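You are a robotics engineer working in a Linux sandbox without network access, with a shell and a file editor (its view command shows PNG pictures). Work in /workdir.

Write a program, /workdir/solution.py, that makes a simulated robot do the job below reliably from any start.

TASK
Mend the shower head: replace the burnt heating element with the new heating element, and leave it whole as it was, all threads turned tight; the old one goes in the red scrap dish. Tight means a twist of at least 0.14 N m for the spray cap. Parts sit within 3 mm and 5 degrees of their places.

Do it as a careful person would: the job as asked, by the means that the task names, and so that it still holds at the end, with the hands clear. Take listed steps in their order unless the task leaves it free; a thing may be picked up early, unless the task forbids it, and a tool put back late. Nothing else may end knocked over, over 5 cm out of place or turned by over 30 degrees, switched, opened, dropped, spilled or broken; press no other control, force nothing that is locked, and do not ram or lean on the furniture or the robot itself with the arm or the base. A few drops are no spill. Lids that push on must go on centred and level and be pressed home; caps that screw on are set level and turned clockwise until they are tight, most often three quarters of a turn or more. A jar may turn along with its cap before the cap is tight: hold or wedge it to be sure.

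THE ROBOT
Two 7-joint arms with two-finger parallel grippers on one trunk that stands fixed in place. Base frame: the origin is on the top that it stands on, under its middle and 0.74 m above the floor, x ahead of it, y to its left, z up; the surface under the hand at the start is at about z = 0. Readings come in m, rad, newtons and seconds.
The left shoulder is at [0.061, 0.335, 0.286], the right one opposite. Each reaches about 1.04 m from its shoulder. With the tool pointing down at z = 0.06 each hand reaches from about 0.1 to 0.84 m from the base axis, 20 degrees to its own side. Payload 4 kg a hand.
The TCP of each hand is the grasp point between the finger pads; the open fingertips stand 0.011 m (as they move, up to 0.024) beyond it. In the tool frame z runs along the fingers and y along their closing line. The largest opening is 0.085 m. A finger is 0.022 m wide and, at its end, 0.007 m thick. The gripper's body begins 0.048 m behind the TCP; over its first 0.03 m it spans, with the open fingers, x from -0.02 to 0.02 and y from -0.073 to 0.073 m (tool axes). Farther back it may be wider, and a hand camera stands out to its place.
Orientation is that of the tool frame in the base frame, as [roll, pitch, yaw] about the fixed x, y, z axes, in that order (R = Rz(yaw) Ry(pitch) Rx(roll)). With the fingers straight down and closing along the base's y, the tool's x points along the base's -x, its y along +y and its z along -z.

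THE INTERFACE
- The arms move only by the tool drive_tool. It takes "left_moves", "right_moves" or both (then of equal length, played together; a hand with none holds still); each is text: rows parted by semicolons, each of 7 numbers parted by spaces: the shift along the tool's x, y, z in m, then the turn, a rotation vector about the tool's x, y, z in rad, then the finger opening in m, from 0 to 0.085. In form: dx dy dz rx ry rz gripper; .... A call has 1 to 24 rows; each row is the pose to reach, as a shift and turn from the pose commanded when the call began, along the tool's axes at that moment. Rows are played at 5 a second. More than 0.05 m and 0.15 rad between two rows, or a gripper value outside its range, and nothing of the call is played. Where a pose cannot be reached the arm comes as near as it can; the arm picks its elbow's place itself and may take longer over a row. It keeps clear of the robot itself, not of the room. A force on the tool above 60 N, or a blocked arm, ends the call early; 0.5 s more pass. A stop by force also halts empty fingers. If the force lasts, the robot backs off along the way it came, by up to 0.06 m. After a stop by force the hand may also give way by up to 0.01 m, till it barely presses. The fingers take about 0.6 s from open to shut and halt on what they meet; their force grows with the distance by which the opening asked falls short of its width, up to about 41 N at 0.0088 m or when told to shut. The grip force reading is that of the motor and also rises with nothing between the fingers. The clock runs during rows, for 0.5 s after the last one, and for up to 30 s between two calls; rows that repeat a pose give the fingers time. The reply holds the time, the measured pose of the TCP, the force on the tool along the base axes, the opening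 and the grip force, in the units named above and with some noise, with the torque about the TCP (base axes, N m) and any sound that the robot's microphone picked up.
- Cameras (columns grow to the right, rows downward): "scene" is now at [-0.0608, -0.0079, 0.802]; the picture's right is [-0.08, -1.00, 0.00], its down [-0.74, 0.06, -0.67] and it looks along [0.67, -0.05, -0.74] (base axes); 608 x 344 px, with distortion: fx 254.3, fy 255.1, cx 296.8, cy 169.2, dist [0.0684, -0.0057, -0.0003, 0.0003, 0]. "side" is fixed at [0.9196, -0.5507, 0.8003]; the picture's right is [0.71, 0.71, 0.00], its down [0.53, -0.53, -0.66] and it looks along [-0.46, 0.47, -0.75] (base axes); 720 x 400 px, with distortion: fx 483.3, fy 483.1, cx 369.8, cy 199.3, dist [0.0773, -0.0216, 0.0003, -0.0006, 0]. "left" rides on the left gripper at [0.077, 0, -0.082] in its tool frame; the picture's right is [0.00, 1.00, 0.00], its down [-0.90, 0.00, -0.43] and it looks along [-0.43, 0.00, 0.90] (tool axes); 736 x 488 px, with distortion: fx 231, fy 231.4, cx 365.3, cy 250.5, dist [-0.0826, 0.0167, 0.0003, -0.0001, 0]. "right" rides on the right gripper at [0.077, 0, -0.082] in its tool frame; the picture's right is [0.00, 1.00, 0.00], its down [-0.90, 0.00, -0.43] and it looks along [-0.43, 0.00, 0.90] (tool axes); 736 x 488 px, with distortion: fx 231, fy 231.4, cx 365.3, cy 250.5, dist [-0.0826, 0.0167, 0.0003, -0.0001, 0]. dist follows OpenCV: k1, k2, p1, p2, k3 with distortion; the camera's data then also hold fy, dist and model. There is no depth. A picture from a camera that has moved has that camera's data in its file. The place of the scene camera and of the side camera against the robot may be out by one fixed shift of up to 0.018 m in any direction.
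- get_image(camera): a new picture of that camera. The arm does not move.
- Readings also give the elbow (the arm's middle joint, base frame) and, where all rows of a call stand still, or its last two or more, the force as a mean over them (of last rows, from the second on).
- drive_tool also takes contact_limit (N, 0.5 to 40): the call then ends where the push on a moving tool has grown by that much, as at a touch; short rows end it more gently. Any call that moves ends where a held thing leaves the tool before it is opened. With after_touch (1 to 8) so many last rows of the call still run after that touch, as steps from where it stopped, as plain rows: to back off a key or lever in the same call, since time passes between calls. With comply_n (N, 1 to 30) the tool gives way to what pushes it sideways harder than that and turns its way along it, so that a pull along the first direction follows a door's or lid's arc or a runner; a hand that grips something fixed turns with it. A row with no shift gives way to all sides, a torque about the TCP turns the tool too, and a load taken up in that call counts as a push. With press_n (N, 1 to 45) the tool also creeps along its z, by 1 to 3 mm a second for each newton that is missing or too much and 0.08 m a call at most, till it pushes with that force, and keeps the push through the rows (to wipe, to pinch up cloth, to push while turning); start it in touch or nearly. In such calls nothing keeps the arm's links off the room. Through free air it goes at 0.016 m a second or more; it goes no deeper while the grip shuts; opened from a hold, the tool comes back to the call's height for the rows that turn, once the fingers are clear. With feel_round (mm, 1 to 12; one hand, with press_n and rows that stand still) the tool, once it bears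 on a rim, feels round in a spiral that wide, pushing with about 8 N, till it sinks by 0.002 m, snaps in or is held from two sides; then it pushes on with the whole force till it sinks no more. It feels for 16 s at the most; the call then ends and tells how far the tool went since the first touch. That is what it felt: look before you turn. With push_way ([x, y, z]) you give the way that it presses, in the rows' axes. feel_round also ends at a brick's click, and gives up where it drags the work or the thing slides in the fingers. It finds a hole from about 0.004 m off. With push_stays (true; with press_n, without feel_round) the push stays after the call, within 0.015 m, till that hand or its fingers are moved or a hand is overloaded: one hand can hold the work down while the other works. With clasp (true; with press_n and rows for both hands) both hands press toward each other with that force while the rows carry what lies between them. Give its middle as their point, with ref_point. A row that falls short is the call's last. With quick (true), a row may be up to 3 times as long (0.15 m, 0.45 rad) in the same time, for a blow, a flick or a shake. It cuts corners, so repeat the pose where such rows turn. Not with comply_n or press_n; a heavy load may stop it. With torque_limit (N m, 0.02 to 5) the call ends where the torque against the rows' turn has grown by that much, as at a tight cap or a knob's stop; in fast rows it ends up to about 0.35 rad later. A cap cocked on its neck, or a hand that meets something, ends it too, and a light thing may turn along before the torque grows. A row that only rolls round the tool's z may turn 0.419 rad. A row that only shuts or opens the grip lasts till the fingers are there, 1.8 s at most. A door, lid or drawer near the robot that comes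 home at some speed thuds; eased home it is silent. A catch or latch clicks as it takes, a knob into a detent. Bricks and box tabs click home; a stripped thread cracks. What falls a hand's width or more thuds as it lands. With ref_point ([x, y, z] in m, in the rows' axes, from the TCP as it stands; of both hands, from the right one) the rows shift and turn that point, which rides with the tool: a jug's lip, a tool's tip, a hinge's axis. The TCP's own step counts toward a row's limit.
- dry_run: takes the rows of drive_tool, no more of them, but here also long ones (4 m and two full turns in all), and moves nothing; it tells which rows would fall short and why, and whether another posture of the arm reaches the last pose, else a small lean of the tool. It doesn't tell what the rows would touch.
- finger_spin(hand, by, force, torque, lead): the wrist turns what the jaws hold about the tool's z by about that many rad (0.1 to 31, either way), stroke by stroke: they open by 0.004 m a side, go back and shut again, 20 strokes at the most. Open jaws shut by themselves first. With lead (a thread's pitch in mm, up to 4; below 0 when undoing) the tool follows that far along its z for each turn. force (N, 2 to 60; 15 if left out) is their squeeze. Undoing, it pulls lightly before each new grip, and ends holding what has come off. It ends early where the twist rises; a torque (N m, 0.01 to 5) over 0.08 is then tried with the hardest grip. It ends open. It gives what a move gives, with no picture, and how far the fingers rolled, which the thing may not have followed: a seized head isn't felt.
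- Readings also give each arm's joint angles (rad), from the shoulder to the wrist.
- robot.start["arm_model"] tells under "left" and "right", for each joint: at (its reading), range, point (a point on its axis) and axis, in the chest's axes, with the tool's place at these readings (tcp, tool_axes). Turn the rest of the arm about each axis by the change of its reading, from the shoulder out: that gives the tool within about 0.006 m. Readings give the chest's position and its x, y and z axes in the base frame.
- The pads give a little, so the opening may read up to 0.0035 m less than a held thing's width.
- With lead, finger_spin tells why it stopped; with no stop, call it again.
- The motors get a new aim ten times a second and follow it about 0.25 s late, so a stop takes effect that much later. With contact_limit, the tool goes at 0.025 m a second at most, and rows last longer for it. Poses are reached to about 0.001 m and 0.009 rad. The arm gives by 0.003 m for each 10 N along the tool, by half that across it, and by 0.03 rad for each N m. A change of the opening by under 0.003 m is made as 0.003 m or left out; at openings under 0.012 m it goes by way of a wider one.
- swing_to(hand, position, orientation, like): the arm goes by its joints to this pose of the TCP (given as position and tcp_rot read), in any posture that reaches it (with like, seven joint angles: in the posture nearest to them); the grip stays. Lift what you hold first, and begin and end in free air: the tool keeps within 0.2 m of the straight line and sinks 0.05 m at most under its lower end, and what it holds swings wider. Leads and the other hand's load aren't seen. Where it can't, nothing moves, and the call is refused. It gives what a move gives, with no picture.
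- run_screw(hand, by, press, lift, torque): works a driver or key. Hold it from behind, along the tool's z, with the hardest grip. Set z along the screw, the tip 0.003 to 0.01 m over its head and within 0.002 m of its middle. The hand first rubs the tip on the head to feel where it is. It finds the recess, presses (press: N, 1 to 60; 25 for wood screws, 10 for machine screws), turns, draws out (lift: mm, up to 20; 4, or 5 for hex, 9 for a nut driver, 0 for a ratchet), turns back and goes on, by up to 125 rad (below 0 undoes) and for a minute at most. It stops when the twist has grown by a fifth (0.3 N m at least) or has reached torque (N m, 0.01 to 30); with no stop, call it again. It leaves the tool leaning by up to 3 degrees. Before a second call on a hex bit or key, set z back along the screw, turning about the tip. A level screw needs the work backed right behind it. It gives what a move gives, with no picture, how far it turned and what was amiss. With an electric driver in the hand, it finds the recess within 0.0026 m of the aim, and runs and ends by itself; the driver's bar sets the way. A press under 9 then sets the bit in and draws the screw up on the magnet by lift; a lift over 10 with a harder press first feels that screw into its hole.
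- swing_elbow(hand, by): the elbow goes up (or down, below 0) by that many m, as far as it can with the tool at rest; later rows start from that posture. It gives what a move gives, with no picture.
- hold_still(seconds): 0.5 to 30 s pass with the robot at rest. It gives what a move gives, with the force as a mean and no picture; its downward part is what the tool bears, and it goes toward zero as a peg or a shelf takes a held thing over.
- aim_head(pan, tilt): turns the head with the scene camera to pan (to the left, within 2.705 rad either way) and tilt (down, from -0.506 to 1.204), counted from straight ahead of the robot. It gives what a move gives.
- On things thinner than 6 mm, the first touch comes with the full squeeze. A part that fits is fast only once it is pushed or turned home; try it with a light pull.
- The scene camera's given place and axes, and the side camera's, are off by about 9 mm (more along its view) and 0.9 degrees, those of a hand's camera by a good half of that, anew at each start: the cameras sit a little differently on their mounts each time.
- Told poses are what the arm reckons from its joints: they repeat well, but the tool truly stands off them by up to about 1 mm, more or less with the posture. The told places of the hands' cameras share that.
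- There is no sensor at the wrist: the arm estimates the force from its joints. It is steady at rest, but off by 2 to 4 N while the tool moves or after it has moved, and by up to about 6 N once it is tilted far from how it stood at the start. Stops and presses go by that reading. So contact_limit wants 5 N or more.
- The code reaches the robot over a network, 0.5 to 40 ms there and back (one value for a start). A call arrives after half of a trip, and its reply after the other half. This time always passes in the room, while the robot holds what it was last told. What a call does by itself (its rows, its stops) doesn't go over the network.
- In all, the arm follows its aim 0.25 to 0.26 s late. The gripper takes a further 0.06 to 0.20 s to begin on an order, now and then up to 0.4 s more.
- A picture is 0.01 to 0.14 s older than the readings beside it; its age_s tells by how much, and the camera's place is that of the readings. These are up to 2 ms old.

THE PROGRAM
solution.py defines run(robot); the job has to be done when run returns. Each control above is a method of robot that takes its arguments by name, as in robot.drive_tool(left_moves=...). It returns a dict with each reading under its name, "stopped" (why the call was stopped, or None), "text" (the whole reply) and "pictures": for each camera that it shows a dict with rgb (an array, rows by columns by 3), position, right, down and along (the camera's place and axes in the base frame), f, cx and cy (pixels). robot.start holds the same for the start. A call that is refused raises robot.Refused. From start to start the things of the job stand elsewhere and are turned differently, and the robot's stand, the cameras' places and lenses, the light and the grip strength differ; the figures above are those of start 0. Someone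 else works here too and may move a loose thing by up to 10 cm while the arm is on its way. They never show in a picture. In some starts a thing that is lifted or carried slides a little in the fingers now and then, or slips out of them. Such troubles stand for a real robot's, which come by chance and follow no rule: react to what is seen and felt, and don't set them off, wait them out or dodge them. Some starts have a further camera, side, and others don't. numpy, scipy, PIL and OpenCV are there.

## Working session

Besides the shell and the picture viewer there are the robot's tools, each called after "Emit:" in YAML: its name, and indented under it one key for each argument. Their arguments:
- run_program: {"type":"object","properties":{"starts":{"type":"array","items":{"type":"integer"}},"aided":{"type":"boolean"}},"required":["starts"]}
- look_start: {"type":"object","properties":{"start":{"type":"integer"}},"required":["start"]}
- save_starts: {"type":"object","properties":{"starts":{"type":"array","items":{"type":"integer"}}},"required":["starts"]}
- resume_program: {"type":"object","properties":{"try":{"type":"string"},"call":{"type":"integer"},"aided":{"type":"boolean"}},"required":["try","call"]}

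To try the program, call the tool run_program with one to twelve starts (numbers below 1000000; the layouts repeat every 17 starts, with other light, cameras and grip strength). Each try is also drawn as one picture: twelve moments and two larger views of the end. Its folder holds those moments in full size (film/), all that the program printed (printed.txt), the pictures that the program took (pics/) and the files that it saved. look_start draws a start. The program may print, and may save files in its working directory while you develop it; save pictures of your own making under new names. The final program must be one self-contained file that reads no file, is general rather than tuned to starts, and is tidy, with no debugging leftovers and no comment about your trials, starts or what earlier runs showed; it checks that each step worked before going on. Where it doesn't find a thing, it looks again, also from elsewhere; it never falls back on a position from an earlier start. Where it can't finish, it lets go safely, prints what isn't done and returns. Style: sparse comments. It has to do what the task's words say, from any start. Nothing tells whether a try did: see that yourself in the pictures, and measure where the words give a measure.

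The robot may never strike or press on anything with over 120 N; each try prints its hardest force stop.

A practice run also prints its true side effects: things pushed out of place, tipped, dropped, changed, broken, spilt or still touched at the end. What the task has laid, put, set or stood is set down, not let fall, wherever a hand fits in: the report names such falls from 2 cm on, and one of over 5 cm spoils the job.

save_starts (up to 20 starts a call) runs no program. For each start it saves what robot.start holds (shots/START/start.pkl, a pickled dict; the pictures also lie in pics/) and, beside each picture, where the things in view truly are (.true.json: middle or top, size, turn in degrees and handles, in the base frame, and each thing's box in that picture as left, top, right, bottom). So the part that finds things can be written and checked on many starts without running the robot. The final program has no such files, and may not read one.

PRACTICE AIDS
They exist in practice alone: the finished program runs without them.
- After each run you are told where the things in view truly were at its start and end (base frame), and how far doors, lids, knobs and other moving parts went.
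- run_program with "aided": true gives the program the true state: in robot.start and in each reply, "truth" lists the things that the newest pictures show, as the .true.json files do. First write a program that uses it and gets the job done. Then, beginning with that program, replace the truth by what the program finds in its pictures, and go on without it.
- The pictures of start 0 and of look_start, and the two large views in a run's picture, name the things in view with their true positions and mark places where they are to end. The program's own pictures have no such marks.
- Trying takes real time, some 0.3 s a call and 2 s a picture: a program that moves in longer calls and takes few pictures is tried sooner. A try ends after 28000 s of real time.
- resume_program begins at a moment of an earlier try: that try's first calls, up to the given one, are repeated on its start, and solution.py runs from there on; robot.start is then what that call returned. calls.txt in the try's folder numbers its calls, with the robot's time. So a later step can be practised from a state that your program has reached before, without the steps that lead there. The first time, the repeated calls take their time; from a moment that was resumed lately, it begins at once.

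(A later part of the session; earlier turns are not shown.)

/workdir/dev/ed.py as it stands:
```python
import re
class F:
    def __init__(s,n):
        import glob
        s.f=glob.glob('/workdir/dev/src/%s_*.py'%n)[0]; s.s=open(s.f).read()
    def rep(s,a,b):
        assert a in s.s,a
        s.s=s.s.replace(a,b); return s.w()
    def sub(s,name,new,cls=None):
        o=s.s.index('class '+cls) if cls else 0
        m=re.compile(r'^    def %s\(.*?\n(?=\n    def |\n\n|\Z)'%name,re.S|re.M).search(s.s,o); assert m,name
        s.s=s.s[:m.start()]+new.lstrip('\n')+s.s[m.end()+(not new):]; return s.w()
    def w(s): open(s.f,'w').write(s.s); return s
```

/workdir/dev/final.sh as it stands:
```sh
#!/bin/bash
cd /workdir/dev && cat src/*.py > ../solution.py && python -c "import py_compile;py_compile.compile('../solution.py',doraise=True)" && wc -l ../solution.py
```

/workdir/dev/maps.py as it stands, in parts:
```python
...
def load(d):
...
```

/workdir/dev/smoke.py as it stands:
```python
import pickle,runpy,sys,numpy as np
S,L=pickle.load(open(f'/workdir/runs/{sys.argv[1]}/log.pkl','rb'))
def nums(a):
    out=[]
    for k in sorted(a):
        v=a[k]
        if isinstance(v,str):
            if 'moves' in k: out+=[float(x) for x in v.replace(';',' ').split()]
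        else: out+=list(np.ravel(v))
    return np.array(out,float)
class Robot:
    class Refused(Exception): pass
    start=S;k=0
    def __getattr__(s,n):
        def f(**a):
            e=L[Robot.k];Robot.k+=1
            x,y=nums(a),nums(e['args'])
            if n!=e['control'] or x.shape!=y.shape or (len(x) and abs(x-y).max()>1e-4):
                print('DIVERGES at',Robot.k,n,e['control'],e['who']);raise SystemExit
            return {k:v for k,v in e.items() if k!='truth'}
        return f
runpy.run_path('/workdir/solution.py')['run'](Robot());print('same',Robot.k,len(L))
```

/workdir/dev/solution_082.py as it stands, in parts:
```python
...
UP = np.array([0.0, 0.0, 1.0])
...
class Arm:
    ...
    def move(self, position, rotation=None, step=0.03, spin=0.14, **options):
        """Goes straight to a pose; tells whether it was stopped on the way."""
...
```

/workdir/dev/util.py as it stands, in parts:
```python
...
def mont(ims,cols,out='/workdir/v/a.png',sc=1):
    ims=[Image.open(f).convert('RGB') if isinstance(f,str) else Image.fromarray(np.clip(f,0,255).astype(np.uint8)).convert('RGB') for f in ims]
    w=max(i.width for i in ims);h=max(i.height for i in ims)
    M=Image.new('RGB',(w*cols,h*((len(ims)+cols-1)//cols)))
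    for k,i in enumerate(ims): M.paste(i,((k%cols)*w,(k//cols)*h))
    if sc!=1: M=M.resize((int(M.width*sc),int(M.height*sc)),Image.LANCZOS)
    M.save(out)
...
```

```bash
cd /workdir/dev; python ends.py 82; sed -n 88,420p src/h_job.py
```

```text
            poses.append(Pose(place - rotation @ [0.06, aside, distance + more], rotation, cost))
        arm.go(arm.choose(poses))
        return arm.look()

    def search(self, arm, thing):
        """Looks from high up, then closely at whatever resembles the thing."""
        for side in (0, 2, -2):
            view = self.inspect(arm, thing.position, 0.28, side)
            places = peaks(thing.likelihood(view, at_height(thing.position, 0), 0.35))[:3]
            if thing.askew:
                places.insert(0 if self.over_body(thing.position) else 3, self.body.position)
            for place in places:
                with suppress(Trouble):
                    if self.locate(arm, thing, place, side) if thing.askew else \
                            thing.find(self.inspect(arm, place, 0.13, side), self.ground(thing, place)):
                        return
        self.doubt(arm, thing)
        raise Trouble(f'the {thing.name} is not in sight')

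    def doubt(self, arm, thing):
        """Notes that a loose part may have been knocked over."""
        if isinstance(thing, Part) and thing is not self.body and thing in self.space.things:
            thing.askew, arm.last, arm.partner.last = True, thing, None

    def over_body(self, place):
        return norm((place - self.body.position)[:2]) < 0.09

    def locate(self, arm, part, place, side):
        """Looks for a fallen part from three sides."""
        body = self.body
        place = at_height(place, 0.07 if self.over_body(place) else 0.01)
        views = [self.inspect(arm, place, 0.06, side + angle, aside)
                 for angle, aside in ((1.6, 0.09), (0, 0.09), (0, -0.09))]
        pose, share = part.locate(views, place)
        if share < part.LEAST:
            return False
        part.position, part.rotation = pose.position, pose.rotation
        if part is self.cap and norm((pose.position - at_height(body.position, part.seat)) * [0.4, 0.4, 1]) < 0.008:
            self.space.things.remove(part)
            body.parts.append(part)
            part.askew = False
            body.find(views[-1])
        elif pose.rotation[2, 2] > 0.99 and pose.position[2] < self.ground(part, pose.position)[2] + 0.003:
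            part.askew = False
            part.stand(self.ground(part, pose.position), part.yaw)
            part.find(views[-1])
        return True

    def approach(self, arm, thing, poses, *shift):
        """Looks at a thing from near one of `poses()` till it stays put; gives that pose."""
        for _ in range(6):
            plan = arm.choose(poses(), [(0,), shift], touch=self.contacts(thing))
            arm.go(plan.raised(*shift))
            if not thing.find(arm.look(), self.ground(thing, thing.position)):
                self.search(arm, thing)
            elif plan.gap(pose := min(poses(), key=plan.gap)) < 0.014:
                return pose
        self.doubt(arm, thing)
        raise Trouble(f'the {thing.name} does not stay in one place')

    def watch_body(self):
        view = self.main.look()
        if not self.body.find(view):
            raise Trouble('the shower head does not show')
        return view

    def calibrate(self, arm):
        """Finds how a hand's camera sits on its mount, from pictures of the cap's holes."""
        body, cap, sightings = self.body, self.cap, []
        first = self.approach(arm, body, cap.grasps, 0.05, 0)
        for angle, rise, back in ((0, 0.09, 0.08), (-2, 0.06, 0.04), (2, 0.06, 0.04), (0, 0.035, 0.07), (0, 0.025, 0)):
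            wish = Pose(first.position, turn(angle * UP) @ first.rotation)
            poses = [Pose(first.position, pose.rotation, 25 * wish.gap(pose)) for pose in cap.grasps()]
            arm.go(arm.choose([pose.raised(rise, back) for pose in poses], touch=self.contacts()))
            view = arm.look()
            pose, share = cap.sight(view, cap.position)
            if share > 0.6:
                sightings.append((view, cap.holes, nearest_rings(hole_radii(view, cap.holes, pose.raised(cap.FACE)))))
        if len(sightings) < 4:
            raise Trouble('the holes of the spray cap do not show')

        def misses(x):
            face = Pose(at_height(x[6:], cap.seat + cap.FACE), np.eye(3))
            return 1000 * np.concatenate([hole_radii(view.mount(x[:6]), holes, face) - rings
                                          for view, holes, rings in sightings])
        fit = least_squares(misses, np.r_[np.zeros(6), body.position[:2]], x_scale=0.001, loss='soft_l1', f_scale=0.3)
        if np.percentile(abs(fit.fun), 90) > 0.4:
            raise Trouble('the pictures of the spray cap do not agree')
        arm.mount = fit.x[:6]
        body.find(arm.look())

    # Taking and setting down

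    def contacts(self, *things):
        return [*things, self.body, self.tray, self.dish]

    def close_on(self, arm, part, pose):
        if self.home is None and part in (self.body, self.cap):
            self.home, self.home_yaw = at_height(self.body.position, 0), self.body.yaw
        arm.move(pose.raised(0, out=0.035).position, pose.rotation)
        if arm.move(pose.position, pose.rotation, step=0.005, contact_limit=10):
            raise Trouble(f'the fingers met something at the {part.name}')
        arm.settle(pose)
        if abs(arm.grip(0) - part.span(pose.rotation)) > 0.004:
            raise Trouble(f'the grip missed the {part.name}')
        offset = (part.position - arm.position) @ arm.rotation
        offset[1] = (part.position - pose.position) @ pose.rotation[:, 1] * part.overturned
        part.grasp = Pose(offset, pose.rotation.T @ part.rotation)

    def carry(self, arm, part):
        centres = (part.outline() - arm.position) @ arm.rotation
        arm.held, arm.last, arm.partner.last = part, part, None
        arm.load = np.column_stack([centres, np.full(len(centres), 0.01)])
        arm.narrowest = arm.width / 2 if part.span(arm.rotation) < 0.01 else part.width - 0.006
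        part.fast = False
        (self.body.parts if part in self.body.parts else self.space.things).remove(part)

    def deliver(self, arm, holder):
        holder.append(arm.held)
        arm.held, arm.load = None, arm.load[:0]

    def take(self, arm, part, leans=(0.0,)):
        arm.grip(part.opening)
        holder = self.body if part in self.body.parts else part
        pose = self.approach(arm, holder, partial(part.grasps, leans), *part.standoff)
        try:
            self.close_on(arm, part, pose)
        except Trouble:
            self.doubt(arm, part)
            raise
        self.carry(arm, part)
        arm.move(arm.position + (0.06 if part.askew else 0.035) * UP, step=0.012)
        arm.look()
        part.check_grasp()

    def release(self, arm, part):
        arm.unload()
        arm.grip(part.opening)
        arm.move(arm.position + 0.045 * UP, step=0.02)

    def free_places(self, part, reach, spacing):
        """Bare places on the table with their costs, near the shower head and in the main arm's reach."""
        edge, bare = self.space.table()
        ground = self.space.ground

        def distance(point):
            return norm((ground - point)[..., :2], axis=2)
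        pillars = [pillar for thing in self.space.things if thing is not part for pillar in thing.pillars()]
        away = np.min([distance(top) - radius for top, radius in pillars], 0)
        room = np.min([edge - 0.03, bare - 0.008, away], 0) - max(part.radius, 0.03)
        cost = 3 * distance(self.body.position) + 25 * (0.04 - room).clip(0) + 10 * (0.14 - edge).clip(0)
        cost += sum(20 * (0.1 + part.radius - distance(point)).clip(0) for point in self.lane)
        out = self.main.reach(ground)
        cost[(room < 0.01) | (out < reach[0]) | (out > reach[1])] = np.inf
        while np.isfinite(cost.min()):
            place = ground.reshape(-1, 3)[cost.argmin()]
            yield place, cost.min()
            cost[distance(place) < spacing] = np.inf

    def lower(self, arm, pose):
        part = arm.held
        arm.move(pose.position + 0.012 * UP, pose.rotation)
        if not arm.touch_down(pose, 0.01, 5):
            raise Trouble(f'there is nothing to set the {part.name} on')
        # An early touch at two places running means that it hangs lower in the fingers.
        part.bumped = arm.position[2] > pose.position[2] + 0.007 and not part.bumped
        if part.bumped:
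            self.space.wood[norm(self.space.ground - part.position, axis=2) < part.radius + 0.02] = 0
            raise Trouble(f'something lies under the {part.name}')
        self.deliver(arm, self.space.things)
        self.release(arm, part)
        part.askew = part.rotation[2, 2] < 0.8
        part.stand(self.ground(part, part.position), part.yaw)

    def set_down(self, arm, places):
        """Sets the held part down in the cheapest of some poses."""
        def poses():
            return [arm.held.tool_pose(*place) for place in places]
        plan = arm.choose(poses(), [(0,), (0.045, 0.03)], touch=[arm.held])
        arm.go(plan.raised(0.035))
        arm.look()
        self.lower(arm, min(poses(), key=plan.gap))

    def parking(self, part, haste):
        """Ways to stand a held part on a free place or, failing that, to lay it with room at its top end."""
        for (place, cost), angle in product(self.free_places(part, (0.28, 0.67), 0.04), around(6)):
            if part.grasp.rotation[2, 2] > 0.7:
                yield place + part.height * UP, angle, cost, PI
                continue
            yield place, part.yaw + angle, cost + haste * norm((place - part.position)[:2]) + 0.1 * abs(wrap(angle))
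            for side in (-1, 1) if part.grasp.rotation[2, 2] > -0.6 else ():
                beyond = place + 0.05 * UP + 0.09 * side * turn(angle * UP) @ np.cross(part.grasp.rotation[1], UP)
                room = min(*self.space.distance(beyond[None], [part], table=False), 0.07)
                cramp = abs(self.main.reach(beyond) - 0.5) - 5 * room
                yield place + part.radius * UP, angle, cost + 10 + 6 * cramp, side * PI / 2

    def park(self, arm, haste=0.0):
        self.set_down(arm, list(self.parking(arm.held, haste)))

    def bring_near(self):
        """Moves the shower head to where the arm is strong enough to pull and both hands have room."""
        arm, body, here = self.main, self.body, self.body.position
        sites = [(place, cost + 1) for place, cost in self.free_places(body, (0.32, 0.5), 0.06)][:10]
        sites.append((here, 40 * max(arm.reach(here) - 0.5, 0)))
        options, parts = [], body.parts
        body.parts = [self.chamber]
        for place, cost in sites:
            body.stand(place, body.yaw)
            options += [(cost + strain, place, hold) for strain, _, hold in self.pull_plans(self.chamber)[:1]]
        body.parts = parts
        body.stand(here, body.yaw)
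        if not options:
            raise Trouble('there is no place to work at')
        _, place, hold = min(options, key=lambda option: option[0])
        self.lane = [hold.raised(0, out=out).position for out in (0.06, 0.12, 0.18)]
        if place is not here:
            self.take(arm, body)
            self.set_down(arm, [(place, body.yaw + angle, 0.3 * abs(wrap(angle))) for angle in around(18)])
            self.watch_body()
        body.shut += body.proud

    def put_back(self):
        body, home = self.body, self.home
        if norm(body.position - home) > 0.02 or abs(wrap(body.yaw - self.home_yaw)) > 0.2:
            self.take(self.main, body)
            misses = product([np.zeros(3), *0.03 * heading(around(8))], (0, 0.2, -0.2))
            self.set_down(self.main, [(home + shift, self.home_yaw + angle, 9 * abs(angle) + 150 * norm(shift))
                                      for shift, angle in misses])
            self.watch_body()

    def discard(self):
        arm, old, dish = self.main, self.old, self.dish

        def poses():
            return [old.tool_pose(at_height(dish.position, 0.004 + 0.012 * abs(lean)), yaw, 5 * abs(lean), lean)
                    for yaw, lean in product(around(16), (0, 0.15, -0.15, 0.3, -0.3, 0.45, -0.45))]
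        self.lower(arm, self.approach(arm, dish, poses, 0.05, 0))
        if not peaks(arm.look().spots(old.colour, 0.01, at_height(dish.position, 0.02), 0.045)):
            raise Trouble('the burnt element does not show in the dish')

    def fetch(self):
        """Stands the new element where the main hand can take it from straight above."""
        new, options = self.new, []
        for arm in self.rig.arms:
            resting = arm.partner.spheres(arm.partner.posture(arm.partner.rest_pose()))
            poses = arm.rank(new.grasps(self.LEANS), [(0,), new.standoff],
                             opening=new.opening, touch=self.contacts(new), beside=resting)
            options += [(pose.cost + 2 * (arm is self.helper), pose, arm) for pose in poses[:1]]
        if not options:
            raise Trouble('the new element is out of reach')
        _, pose, arm = min(options, key=lambda option: option[0])
        if arm is self.helper or pose.rotation[2, 2] > -0.99:
            arm.partner.rest()
            if not arm.mount.any():
                self.calibrate(arm)
            self.take(arm, new, self.LEANS)
            self.park(arm)
            self.helper.rest()

    # The threaded cap

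    def twist_room(self, postures, sense):
        return self.main.twist_room(postures, sense, opening=self.cap.opening, touch=self.contacts())

    def seize_cap(self, sense):
        """Grips the cap in a posture that leaves room to turn it."""
        arm, cap = self.main, self.cap
        plans = arm.rank(cap.grasps(), [(0,), (0.035,)], touch=self.contacts())
        if not plans:
            raise Trouble('the spray cap is out of reach')
        rooms = self.twist_room([arm.posture(plan) for plan in plans], sense)
        best = plans[np.argmin([plan.cost - room for plan, room in zip(plans, rooms)])]

        def poses():
            return [Pose(cap.position + cap.hold * UP, best.rotation, swivel=best.swivel)]
        self.close_on(arm, cap, self.approach(arm, self.body, poses, 0.035, 0))

    def screw(self, angle, press, step=0.3):
        """Turns the gripped cap counter-clockwise; tells how far the body turned along despite the press."""
        arm, sense, body_yaw = self.main, np.sign(angle), self.body.yaw
        for _ in range(16):
            if self.twist_room([arm.joints], sense)[0] < min(abs(angle), 0.6):
                self.release(arm, self.cap)
                self.seize_cap(sense)
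            stroke, yaw = sense * min(*self.twist_room([arm.joints], sense), abs(angle), 19 * step), arm.yaw
            arm.twist(stroke, Body.PITCH, step, press_n=press)
            self.cap.carried(arm)
            angle -= stroke + wrap(arm.yaw - yaw - stroke)
            if sense * angle < 0.08:
                self.watch_body()
                return sense * wrap(self.body.yaw - body_yaw)
        raise Trouble('the wrist has no room to turn the cap')

    def unscrew(self):
        arm, body, cap = self.main, self.body, self.cap
        cap.stand(cap.position, body.yaw)
        arm.grip(cap.opening)
        self.seize_cap(1)
        shut = cap.fast and body.proud < 0.0025
        if shut and all(self.screw(0.6, press, 0.1) > 0.4 for press in (30, 45)):
            raise Trouble('the spray cap does not come loose')
        cap.fast = False
        free = shut and self.screw(Body.THREAD + 0.3, 10) < 0.3 and body.proud > 0.0035
        for _ in range(38):
            # At the thread's end the cap drags the body along.
            free = free or self.screw(0.3, 25, 0.15) > 0.12
        if body.proud < 0.003:
            raise Trouble('the spray cap does not come off')
        self.carry(arm, cap)
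        arm.move(at_height(arm.position, 0.185), step=0.012)

    def tighten(self):
        """Turns till the body, pressed on the table with 30 N, turns along: about 0.4 N m."""
        self.screw(0.6 - Body.THREAD, 10)
        for _ in range(36):
            dragged = self.screw(-0.22, 30, 0.06) > 0.08
            if dragged or self.body.proud < 0.001 and abs(self.main.read('wrist_torque')[2]) > 0.6:
                self.cap.fast = True
                return
        raise Trouble('the spray cap does not get tight')

    def offer_cap(self, giver):
        """Holds the cap out sideways over a bare place; gives the other hand's grip on its knob."""
        cap, taker, offers = self.cap, giver.partner, []
        across = azimuth(giver.chain.shoulder - taker.chain.shoulder)
        places = list(self.free_places(cap, (0.3, 0.7), 0.1))
        for (place, cost), z, angle, roll in product(places, (0.2, 0.35, 0.5), (-0.5, 0, 0.5), around(6)):
            offers.append(Pose(place + z * UP, downward(roll, 1.5, across + angle), cost + 6 * z))
        for offer in giver.rank(offers, [(0,), (0, 0, 0.07)]):
            cap.carried(offer)
            plans = taker.rank(cap.grasps(), [(0,), cap.standoff], touch=[cap],
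                               beside=giver.spheres(giver.posture(offer)))
            if plans and plans[0].cost < 2.8:
```

View /workdir/v/a.png

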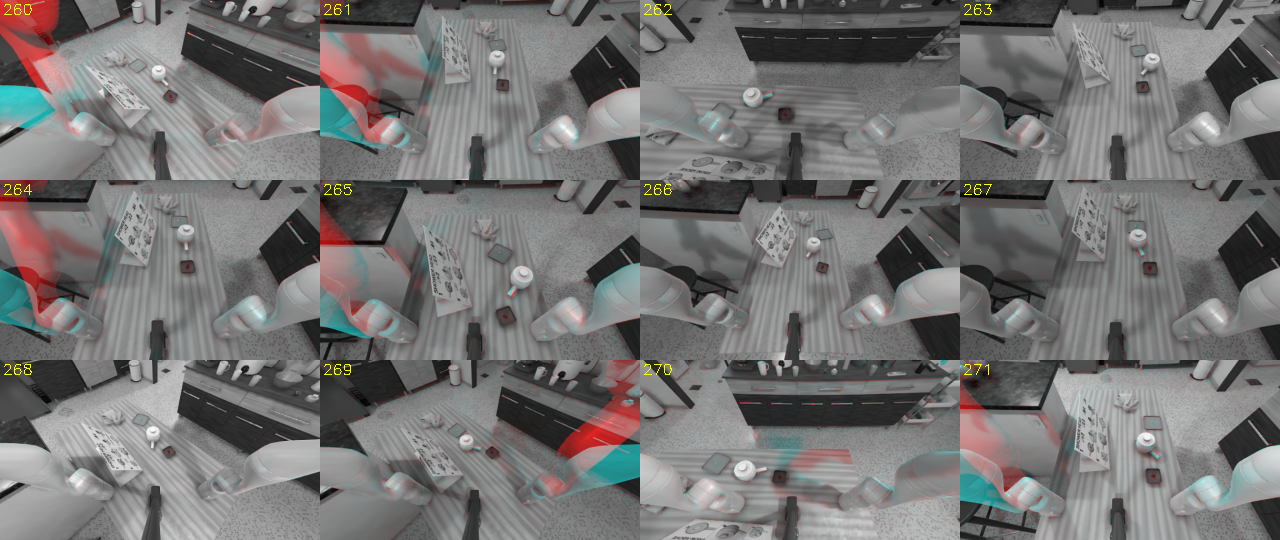

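```bash
cd /workdir/runs/082_start269; ls; cat printed.txt; grep -n "contact_limit\": 5\|contact_limit=5\|contact_limit.: 5" calls.txt | cut -c1-200 | head; sed -n 175,182p calls.txt | cut -c1-400; ls pics | grep png | tr '\n' ' '
```

```text
calls.txt
film
film.png
pics
printed.txt
solution.py
Trouble: something lies under the baffle disc.
The new element is in, the shower head is shut tight and the burnt element is in the dish.
175 282.2 s drive_tool
176 283.1 s drive_tool
177 284.0 s drive_tool
178 284.9 s drive_tool
179 286.0 s drive_tool
180 287.5 s drive_tool
181 288.8 s drive_tool
182 290.1 s drive_tool
000_left.png 000_right.png 000_scene.png 000_side.png 017_left.png 020_left.png 022_right.png 024_right.png 026_scene.png 028_scene.png 030_scene.png 036_right.png 038_right.png 050_left.png 053_left.png 056_left.png 059_left.png 062_left.png 065_left.png 068_left.png 071_left.png 073_left.png 074_left.png 080_left.png 090_left.png 102_left.png 113_left.png 118_left.png 127_left.png 136_left.png 139_left.png 146_left.png 148_left.png 156_left.png 166_left.png 170_left.png 179_left.png 184_left.png 193_left.png 224_left.png 233_left.png 238_left.png 246_left.png 272_left.png 277_left.png 281_left.png 283_left.png 294_left.png 297_left.png 299_left.png 312_left.png 315_left.png 325_left.png 329_left.png 331_left.png 343_left.png 359_left.png 362_left.png 372_left.png 375_left.png 377_left.png 383_left.png 387_left.png 398_left.png 401_left.png 403_left.png 418_left.png 435_left.png 445_left.png 447_left.png 449_left.png 452_left.png 454_left.png 461_left.png 
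```

```bash
cd /workdir/dev; sed -n 420,660p src/h_job.py; sed -n 1,28p src/h_job.py
```

```text
            if plans and plans[0].cost < 2.8:
                giver.go(offer)
                return plans[0]
        raise Trouble('the hands have no room to meet')

    def turn_over(self):
        """One hand lifts the overturned cap by its wall, and the other takes it by its knob."""
        cap = self.cap
        self.main.rest()
        giver = self.helper if self.helper.rank(cap.grasps(), [(0,), cap.standoff], touch=[cap]) else self.main
        taker = giver.partner
        taker.grip(cap.opening)
        self.take(giver, cap)
        plan = self.offer_cap(giver)
        taker.go(plan.raised(*cap.standoff))
        if not cap.find(taker.look()):
            raise Trouble('the spray cap does not show')
        self.close_on(taker, cap, min(cap.grasps(), key=plan.gap))
        self.deliver(giver, self.space.things)
        self.carry(taker, cap)
        giver.grip(0.03)
        giver.move(giver.position - 0.07 * giver.rotation[:, 2], step=0.012)
        giver.rest()
        taker.look()
        self.park(taker)

    # The parts that snap in

    def pull_plans(self, part):
        """Costs of grips on a part with holds on the rim that go with them, the best first."""
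        arm, plans, contacts = self.main, [], self.contacts()
        shifts = [(0.002,), (0.015, 0, 0.04)]
        post = [v[..., :SHOULDER, :] if v.ndim > 1 else v[:SHOULDER] for v in arm.spheres()]
        rim = self.body.rim_poses(crowded=azimuth(arm.chain.shoulder - self.body.position))
        holds = self.helper.rank(rim, shifts, opening=0.085, touch=contacts, beside=post)
        rim = [pose for pose in rim if any(hold.position is pose.position for hold in holds[:80])]
        for pose in arm.rank(part.grasps(), [(0,), (0.06,)], opening=part.opening, touch=contacts)[:30]:
            if not holds or plans and pose.cost + holds[0].cost > plans[0][0] - 0.2:
                break
            centres, radii = arm.spheres([arm.posture(pose.raised(rise)) for rise in (0, 0.03, 0.06)], part.opening)
            puller = centres.reshape(1, -1, 3), np.tile(radii, 3)
            # Where both hands close along one line, a hard pull swings the body round in the fingers.
            alike = [part is self.chamber and abs(hold.rotation[:, 1] @ pose.rotation[:, 1]) > 0.9 for hold in rim]
            choices = [Pose(hold.position, hold.rotation, hold.cost + cost) for hold, cost in zip(rim, alike)]
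            for hold in self.helper.rank(choices, shifts, opening=0.085, touch=contacts, beside=puller)[:1]:
                plans = sorted(plans + [(pose.cost + hold.cost, pose, hold)], key=lambda plan: plan[0])
        return plans

    def hold_down(self, part):
        """Brings the main hand over a part and presses the body on the table with the other."""
        arm, helper, body = self.main, self.helper, self.body
        arm.grip(part.opening)
        helper.grip(0.085)
        for _ in range(5):
            helper.rest()
            place, plans = body.position, self.pull_plans(part)
            if not plans:
                break
            _, pose, hold = plans[0]
            arm.go(pose.raised(0.04))
            if not body.find(arm.look()):
                self.search(arm, body)
                continue
            if norm(body.position - place) < 0.01:
                helper.go(hold.raised(0.015, out=0.04))
                self.watch_body()
            if norm(body.position - place) < 0.01:
                hold.position = hold.position + body.position - place
                helper.move(hold.position + 0.008 * UP, hold.rotation, step=0.015)
                if not (helper.touch_down(hold, 0.008) and helper.bear_down(32 if part is self.chamber else 20)):
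                    helper.shunned.append(helper.joints)
                    raise Trouble('the fingers get no hold on the rim')
                self.watch_body()
                return min(part.grasps(), key=pose.gap)
        raise Trouble('the two hands have no room at the shower head')

    def pull(self, part):
        arm = self.main
        pose = self.hold_down(part)
        self.close_on(arm, part, pose)
        self.rig.heard = ''
        for _ in range(12):
            if part.fast and arm.position[2] < pose.position[2] + 0.007:
                arm.move(arm.position + 0.002 * UP, step=0.002)
                part.fast = 'pop' not in self.rig.heard
        if part.fast:
            arm.touch_down(pose, 0.008, 40)
            raise Trouble(f'the {part.name} does not come off')
        self.carry(arm, part)
        arm.move(at_height(arm.position, part.hold + 0.096), step=0.012)
        self.helper.withdraw()
        self.helper.rest()

    def press(self, part, force):
        if 'snap' not in self.rig.heard:
            self.main.bear_down(force)
        part.fast = 'snap' in self.rig.heard

    def push_home(self, part):
        """Presses on the top with the fingertips, harder than a grip could."""
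        arm, opening = self.main, max(part.width - 0.022, 0)
        arm.grip(opening)
        height = part.seat + min(part.height, 0.048) + fingertip(opening)
        top = Pose(at_height(self.body.position, height), downward(arm.yaw))
        arm.settle(top.raised(0.012))
        arm.touch_down(top, 0.004)
        self.press(part, 45)
        self.release(arm, part)
        if not part.fast:
            raise Trouble(f'the {part.name} does not snap in')

    def insert(self, part):
        """Lowers the held part into its seat, feeling for it where it catches."""
        arm, body = self.main, self.body
        unwound = Body.THREAD * (part is self.cap)
        foot = part.seat + Body.PITCH * unwound / (2 * PI) + 0.001 * part.snaps

        def poses():
            return [part.tool_pose(at_height(body.position, foot), body.yaw + unwound + angle, abs(wrap(angle)) ** 0.3)
                    for angle in part.seat_yaws()]
        clear = max([body.height] + [other.seat + other.height for other in body.parts]) + 0.02 - foot
        plan = self.approach(arm, body, poses, clear, 0.02 + part.radius)
        part.check_grasp()
        arm.move(plan.position + clear * UP, plan.rotation)
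        arm.look()
        pose = min(poses(), key=plan.gap)
        self.rig.heard = ''
        for hop in [np.zeros(3), *0.002 * heading(around(4))]:
            aim = Pose(pose.position + hop, pose.rotation)
            arm.settle(aim.raised(0.012), part.grasp.position)
            arm.touch_down(aim, 0.004)
            if arm.position[2] > pose.position[2] + 0.0035:
                arm.drive(np.zeros((5, 6)), press_n=8, feel_round=3)
            if arm.position[2] < pose.position[2] + 0.0035 or 'snap' in self.rig.heard:
                return self.deliver(arm, body.parts)
            arm.move(arm.position + 0.006 * UP)
        raise Trouble(f'the {part.name} does not go in')

    # The job

    def remove(self, part):
        if part is self.cap and part in self.body.parts:
            self.unscrew()
        elif part.snaps and part in self.body.parts:
            self.pull(part)
        else:
            self.take(self.main, part)
        if part is self.old:
            self.discard()
        else:
            self.park(self.main)

    def mount(self, part):
        if part in self.body.parts:
            self.remove(part)
        if part is self.new:
            self.fetch()
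        self.take(self.main, part)
        self.insert(part)
        if part is self.cap:
            self.tighten()
        if part.snaps:
            self.press(part, 22)
        self.release(self.main, part)
        if part.snaps and not part.fast:
            self.watch_body()
            self.push_home(part)
        if not part.shows(self.watch_body()) or part is self.cap and self.body.proud > 0.0025:
            raise Trouble(f'the {part.name} does not sit right')

    def recover(self):
        """Brings the hands clear, sets down what they hold and stands up what they lost."""
        for arm in (self.main, self.helper):
            if arm.emptied:
                arm.held.askew = True
                arm.held.stand(at_height(arm.held.position, 0), arm.held.yaw)
                self.deliver(arm, self.space.things)
            arm.withdraw()
        for arm in (self.helper, self.main):
            for _ in range(4):
                if arm.held:
                    arm.look()
                    self.park(arm, 20)
                elif arm.last and arm.last.askew:
                    self.search(arm, arm.last)
                    if arm.last is self.cap and self.cap.overturned:
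                        self.turn_over()
                    elif arm.last.askew:
                        self.take(arm, arm.last, (np.arange(-10, 11) if arm.last.snaps else np.arange(-1, 7)) * PI / 16)
            self.helper.rest()

    def attempt(self, step):
        """Tries a step a few times; gives what is amiss if it keeps failing."""
        amiss = None
        for _ in range(self.TRIES):
            try:
                if amiss:
                    self.recover()
                step()
                return None
            except FAULTS as fault:
                amiss = str(fault) or repr(fault)
                print(f'Trouble: {amiss}.')
        return amiss

    def let_go(self):
        with suppress(*FAULTS):
            self.recover()
        for arm in self.rig.arms:
            with suppress(*FAULTS):
                if arm.held:
                    self.lower(arm, arm.held.tool_pose(at_height(arm.held.position, 0), arm.held.yaw))
                arm.rest()

    def steps(self):
        covers = [self.cap, self.disc, self.chamber]
        return [('raise the hands', self.raise_hands),
                ('find the things', self.survey),
                ('calibrate the camera', lambda: self.calibrate(self.main)),
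                ('make room', self.bring_near),
                ('fetch the new element', self.fetch),
                *[(f'take out the {part.name}', partial(self.remove, part)) for part in [*covers, self.old]],
                *[(f'put in the {part.name}', partial(self.mount, part)) for part in [self.new, *covers[::-1]]],
                ('put the shower head back', self.put_back),
                ('clear the hands', lambda: self.main.rest())]


def run(robot):
    job = Job(robot)
    steps = job.steps()
    for index, (_, step) in enumerate(steps):
        if amiss := job.attempt(step):
            job.let_go()
            print(f'Stopped because {amiss}. Not done:', '; '.join(name for name, _ in steps[index:]))
            return
    print('The new element is in, the shower head is shut tight and the burnt element is in the dish.')
class Job:
    TRIES = 6
    LEANS = (0.0, 0.3, -0.3, 0.5, -0.5, 0.7, 0.9)

    def __init__(self, robot):
        self.rig = Rig(robot)
        self.space = self.rig.space
        self.dish = Dish('scrap dish', 'red', 0.09, 0.025, 0.4)
        self.tray = Dish('tray', 'green', 0.14, 0.012, -0.3)
        self.cap, self.disc, self.chamber = Cap(), Disc(), Chamber()
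        self.old = Element('burnt element', 'black', 'light', -0.4)
        self.new = Element('new element', 'orange', 'warmth', 0.4)
        self.body = Body([self.old, self.chamber, self.disc, self.cap])
        self.space.things = [self.body, self.dish, self.tray, self.new]
        self.main, self.helper = self.rig.arms
        self.home = self.home_yaw = None
        self.lane = []

    # Finding things

    def raise_hands(self):
        for arm in self.rig.arms:
            if arm.position[2] < 0.5:
                arm.rise()
        for arm in sorted(self.rig.arms, key=lambda arm: -abs(arm.position[1])):
            arm.go(arm.rest_pose(azimuth(arm.position - arm.chain.shoulder)))
            arm.rest()
```

```bash
cd /workdir/dev; python - <<'E'
from util import *
d='/workdir/runs/082_start269/pics/'
mont([d+'%d_left.png'%k for k in (156,166,170,179,184,193)],3,sc=0.85)
E
```

```text
(no output)
```

View /workdir/v/a.png

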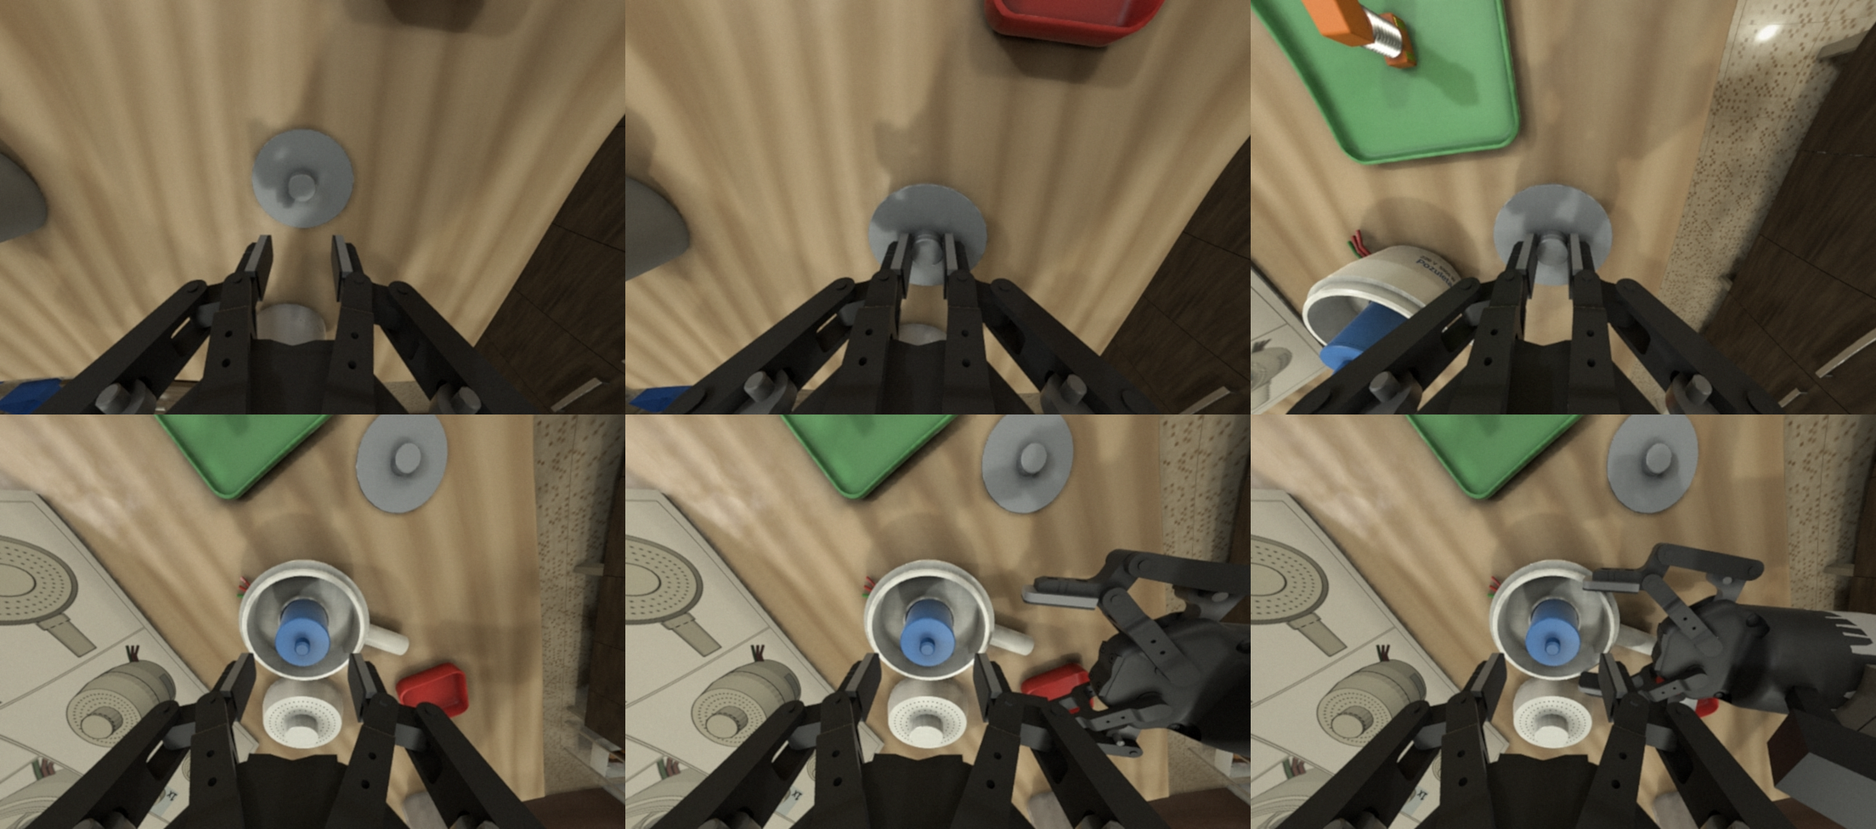

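```bash
cd /workdir/dev; cmp ../solution.py solution_082.py && echo same; python - <<'E'
from util import *
d='/workdir/runs/082_start269/pics/'
ks=(118,127,136,139,146,148)
mont([d+'%d_left.png'%k for k in ks],3,sc=0.85)
for k in ks: print(k,json.load(open(d+'%d_left.json'%k))['position'])
E
```

```text
same
118 [0.2904, 0.1023, 0.1777]
127 [0.458, 0.1093, 0.2338]
136 [0.4499, 0.1377, 0.2294]
139 [0.3084, -0.0513, 0.1446]
146 [0.3102, -0.0511, 0.1881]
148 [0.2632, -0.156, 0.1446]
```

View /workdir/v/a.png

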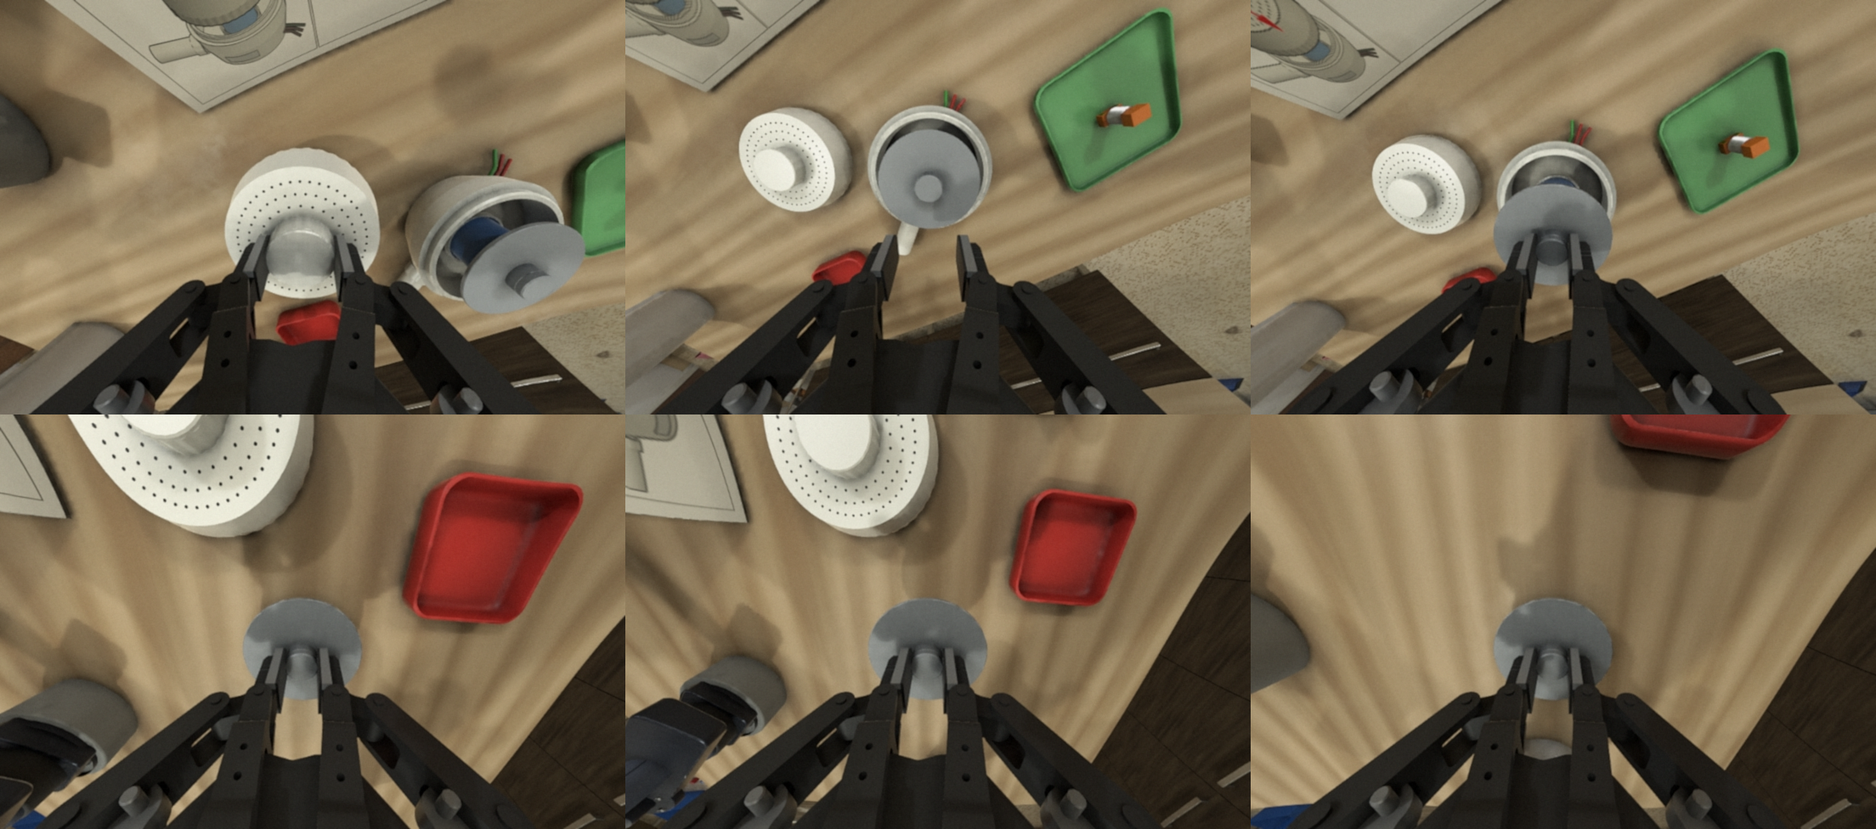

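```bash
cd /workdir/dev; sed -n 137,147p ../runs/082_start269/calls.txt; cat > ../solution.py <<'E'
def run(robot):
    s=robot.start
    print(s.get('stopped'), s['text'][:700])
    r=robot.hold_still(seconds=1)
    print(r['left_position'],r['left_force'])
    for k in range(3):
        r=robot.drive_tool(left_moves='; '.join('0 0 %.4f 0 0 0 0'%(0.002*i) for i in range(1,3)),contact_limit=5)
        print(r['stopped'],r['left_position'],r['left_force'])
    raise SystemExit('probe')
E
```

```text
137 232.8 s drive_tool
138 233.5 s drive_tool
139 234.8 s drive_tool
140 235.9 s drive_tool
141 236.0 s get_image
142 238.4 s swing_to
143 240.8 s swing_to
144 240.8 s get_image
145 241.6 s drive_tool
146 243.9 s drive_tool
147 245.2 s drive_tool
```

Emit:
resume_program:
  try: "082_start269"
  call: 141

```text
start 269: the program crashed; ended at 240 s after 4 calls; force stops 0; side effects: shower disc is still touched; picture: runs/083_start269/film.png
truly, at the start (base frame, m): shower body middle [0.463, 0.042, 0.033], turned 75.0 degrees; new heating element middle [0.65, 0.172, 0.026], turned 50.0 degrees; spray cap middle [0.469, 0.063, 0.084], turned 75.0 degrees; shower scrap top [0.389, -0.146, 0.004], turned 41.0 degrees; shower leaflet middle [0.3, 0.291, 0.133], turned 40.0 degrees; red scrap dish middle [0.389, -0.146, 0.013], turned 41.0 degrees; small green tray middle [0.65, 0.172, 0.006], turned 50.0 degrees
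truly, at the end (base frame, m): shower body middle [0.467, 0.042, 0.033], turned 85.0 degrees; baffle disc middle [0.209, -0.209, 0.031], turned 25.0 degrees; new heating element middle [0.65, 0.172, 0.026], turned 50.0 degrees; spray cap middle [0.315, 0.029, 0.028], turned -55.0 degrees; shower scrap top [0.389, -0.146, 0.004], turned 41.0 degrees; red scrap dish middle [0.389, -0.146, 0.013], turned 41.0 degrees
None taken
[0.2102, -0.209, 0.065] [0.2, -2.9, 0.5]
None [0.2101, -0.2097, 0.0606] [-0.7, -0.9, 2.5]
None [0.2099, -0.2093, 0.0566] [-1.5, -2.1, 3.1]
None [0.2099, -0.2093, 0.0529] [0.4, -2.1, 2.3]
probe
```

```bash
cd /workdir/dev; ./final.sh; cmp ../solution.py solution_082.py && echo restored
```

```text
1895 ../solution.py
restored
```

```bash
cd /workdir/dev; sed -n 126,146p ../runs/082_start269/calls.txt; grep -o '"time[^,]*' ../runs/082_start269/pics/1{39,46,48}_left.json; head -3 ../runs/083_start269/calls.txt; tail -8 ../runs/083_start269/calls.txt; python - <<'E'
import pickle,glob,numpy as np
n=0
for f in sorted(glob.glob('/workdir/runs/*/log.pkl')):
    S,L=pickle.load(open(f,'rb')); o=[]
    for a,b in zip(L,L[1:]):
        if 'touch_down' in b['who'] and 'lower' in b['who']:
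            side='left' if 'left_moves' in b['args'] else 'right'
            try: o.append((round(1000*(a[side+'_position'][2]-b[side+'_position'][2])),round(b[side+'_force'][2])))
            except KeyError: pass
    print(f.split('/')[3],o)
E
```

```text
126 222.9 s drive_tool
127 224.0 s drive_tool
128 225.1 s drive_tool
129 226.0 s drive_tool
130 226.9 s drive_tool
131 226.9 s get_image
132 227.9 s drive_tool
133 230.0 s drive_tool
134 230.7 s drive_tool
135 231.4 s drive_tool
136 232.1 s drive_tool
137 232.8 s drive_tool
138 233.5 s drive_tool
139 234.8 s drive_tool
140 235.9 s drive_tool
141 236.0 s get_image
142 238.4 s swing_to
143 240.8 s swing_to
144 240.8 s get_image
145 241.6 s drive_tool
146 243.9 s drive_tool
1 1.1 s drive_tool
2 2.5 s drive_tool
3 3.8 s drive_tool
138 233.5 s drive_tool
139 234.8 s drive_tool
140 235.9 s drive_tool
141 236.0 s get_image
142 237.5 s hold_still
143 238.4 s drive_tool
144 239.3 s drive_tool
145 240.2 s drive_tool
027_start16 []
028_start16 []
028_start3 []
028_start5 []
031_start16 []
031_start3 []
039_start129 [(12, 2), (12, -3)]
041_start117 [(11, 0), (10, -2)]
043_start123 [(12, 1), (11, 1), (15, 2), (12, -1)]
044_start123 [(13, 0), (12, 1), (12, 1), (11, 0)]
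045_start123 [(12, 0)]
047_start123 []
051_start164 [(11, -2)]
055_start195 [(0, 2)]
059_start191 [(13, 2), (12, 0)]
060_start191 []
061_start191 [(13, 1), (12, -3)]
062_start195 [(2, 0), (12, 1), (12, 1)]
077_start190 [(11, -2), (12, 1), (12, 1), (12, 0), (11, 0), (12, -2)]
077_start207 [(11, -2), (13, 1), (14, -1), (13, 1), (13, 2), (12, 0)]
077_start224 [(12, -2), (11, 0), (13, 0), (13, 1), (13, 1), (12, 2)]
081_start233 []
```

```bash
cd /workdir/dev; sed -n 112,126p ../runs/082_start269/calls.txt
```

```text
112 207.8 s drive_tool
113 207.8 s get_image
114 209.5 s swing_to
115 211.3 s swing_to
116 211.3 s get_image
117 212.1 s drive_tool
118 213.4 s drive_tool
119 214.7 s drive_tool
120 216.2 s drive_tool
121 217.9 s drive_tool
122 217.9 s get_image
123 219.7 s swing_to
124 219.7 s get_image
125 220.4 s drive_tool
126 222.9 s drive_tool
```

```bash
cd /workdir/dev; cat > ../solution.py <<'E'
def run(robot):
    s=robot.start
    print(s.get('stopped'), s['left_position'], s['left_force'], s['text'][:200])
    for k in range(2):
        r=robot.drive_tool(left_moves='; '.join('0 0 %.4f 0 0 0 0'%(0.002*i) for i in range(1,9)),contact_limit=5)
        print(r['stopped'],r['left_position'],r['left_force'])
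    raise SystemExit('probe')
E
```

```text
(no output)
```

Emit:
resume_program:
  try: "082_start269"
  call: 118

```text
start 269: the program crashed; ended at 216 s after 2 calls; force stops 0; side effects: shower disc is still touched; picture: runs/084_start269/film.png
truly, at the start (base frame, m): shower body middle [0.463, 0.042, 0.033], turned 75.0 degrees; new heating element middle [0.65, 0.172, 0.026], turned 50.0 degrees; spray cap middle [0.469, 0.063, 0.084], turned 75.0 degrees; shower scrap top [0.389, -0.146, 0.004], turned 41.0 degrees; shower leaflet middle [0.3, 0.291, 0.133], turned 40.0 degrees; red scrap dish middle [0.389, -0.146, 0.013], turned 41.0 degrees; small green tray middle [0.65, 0.172, 0.006], turned 50.0 degrees
truly, at the end (base frame, m): shower body middle [0.467, 0.042, 0.033], turned 85.0 degrees; baffle disc middle [0.255, -0.105, 0.008], turned 25.0 degrees; new heating element middle [0.65, 0.172, 0.026], turned 50.0 degrees; heating chamber middle [0.469, 0.064, 0.065], turned 85.0 degrees; spray cap middle [0.315, 0.029, 0.028], turned -55.0 degrees; shower scrap top [0.389, -0.146, 0.004], turned 41.0 degrees; red scrap dish middle [0.389, -0.146, 0.013], turned 41.0 degrees; shower leaflet middle [0.3, 0.291, 0.133], turned 40.0 degrees
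stopped in row 4 (left hand): the force on the tool changed by as much as was asked; the commanded pose now lies on the row's line, as far along as the tool got [0.2557, -0.1056, 0.038] [-1.9, -2.6, 2.2] time_s: 213.4
left_position: [0.2557, -0.1056, 0.038]
left_tcp_rot: [-3.138, 0.004, 0.782]
left_force: [-1.9, -2.6, 2.2]
left_wrist_torque: [0.43, -0.23, -0.13]
left_grip_width: 0.0216
left_grasp_forc
stopped in row 7 (left hand): the force on the tool changed by as much as was asked; the commanded pose now lies on the row's line, as far along as the tool got [0.2556, -0.1051, 0.0296] [1.6, -2.3, 4.6]
stopped in row 3 (left hand): the force on the tool changed by as much as was asked; the commanded pose now lies on the row's line, as far along as the tool got [0.2557, -0.1054, 0.0296] [1.4, -2.4, 4.1]
probe
```

```bash
cd /workdir/dev; ./final.sh; cmp ../solution.py solution_082.py && echo restored; grep -n "touch_down\|contact_limit" src/*.py
```

```text
1895 ../solution.py
restored
src/e_arm.py:140:    def touch_down(self, pose, beyond, limit=6):
src/e_arm.py:142:        return self.move(pose.position - beyond * UP, pose.rotation, step=0.002, contact_limit=limit)
src/h_job.py:188:        if arm.move(pose.position, pose.rotation, step=0.005, contact_limit=10):
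src/h_job.py:250:        if not arm.touch_down(pose, 0.01, 5):
src/h_job.py:489:                if not (helper.touch_down(hold, 0.008) and helper.bear_down(32 if part is self.chamber else 20)):
src/h_job.py:506:            arm.touch_down(pose, 0.008, 40)
src/h_job.py:525:        arm.touch_down(top, 0.004)
src/h_job.py:550:            arm.touch_down(aim, 0.004)
```

```bash
cd /workdir/dev; python - <<'E'
from ed import *
F('e').sub('touch_down','''
    def touch_down(self, pose, beyond, limit=6):
        """Sinks gently to a little under a pose; tells whether it met something."""
        height = np.inf
        while self.move(pose.position - beyond * UP, pose.rotation, step=0.002, contact_limit=limit):
            # The force reading can jump in free air, so an early touch has to come twice.
            if not pose.position[2] + 0.003 < self.position[2] < height - 0.001:
                return True
            height = self.position[2]
        return False
''')
F('h').rep("arm.touch_down(pose, 0.008, 40)","arm.move(pose.position - 0.008 * UP, pose.rotation, step=0.002, contact_limit=40)")
E
./final.sh; python unused.py; awk 'length>120' ../solution.py; diff solution_082.py ../solution.py; timeout 250 python smoke.py 077_start190; cp -r src src_085; cp ../solution.py solution_085.py
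```

```text
1901 ../solution.py
unused ['_', 'run']
span {'rotation'}
span {'rotation'}
721c721,727
<         return self.move(pose.position - beyond * UP, pose.rotation, step=0.002, contact_limit=limit)
---
>         height = np.inf
>         while self.move(pose.position - beyond * UP, pose.rotation, step=0.002, contact_limit=limit):
>             # The force reading can jump in free air, so an early touch has to come twice.
>             if not pose.position[2] + 0.003 < self.position[2] < height - 0.001:
>                 return True
>             height = self.position[2]
>         return False
1746c1752
<             arm.touch_down(pose, 0.008, 40)
---
>             arm.move(pose.position - 0.008 * UP, pose.rotation, step=0.002, contact_limit=40)
DIVERGES at 156 swing_to swing_to ['remove', 'park', 'set_down', 'go', 'swing', 'order']
```

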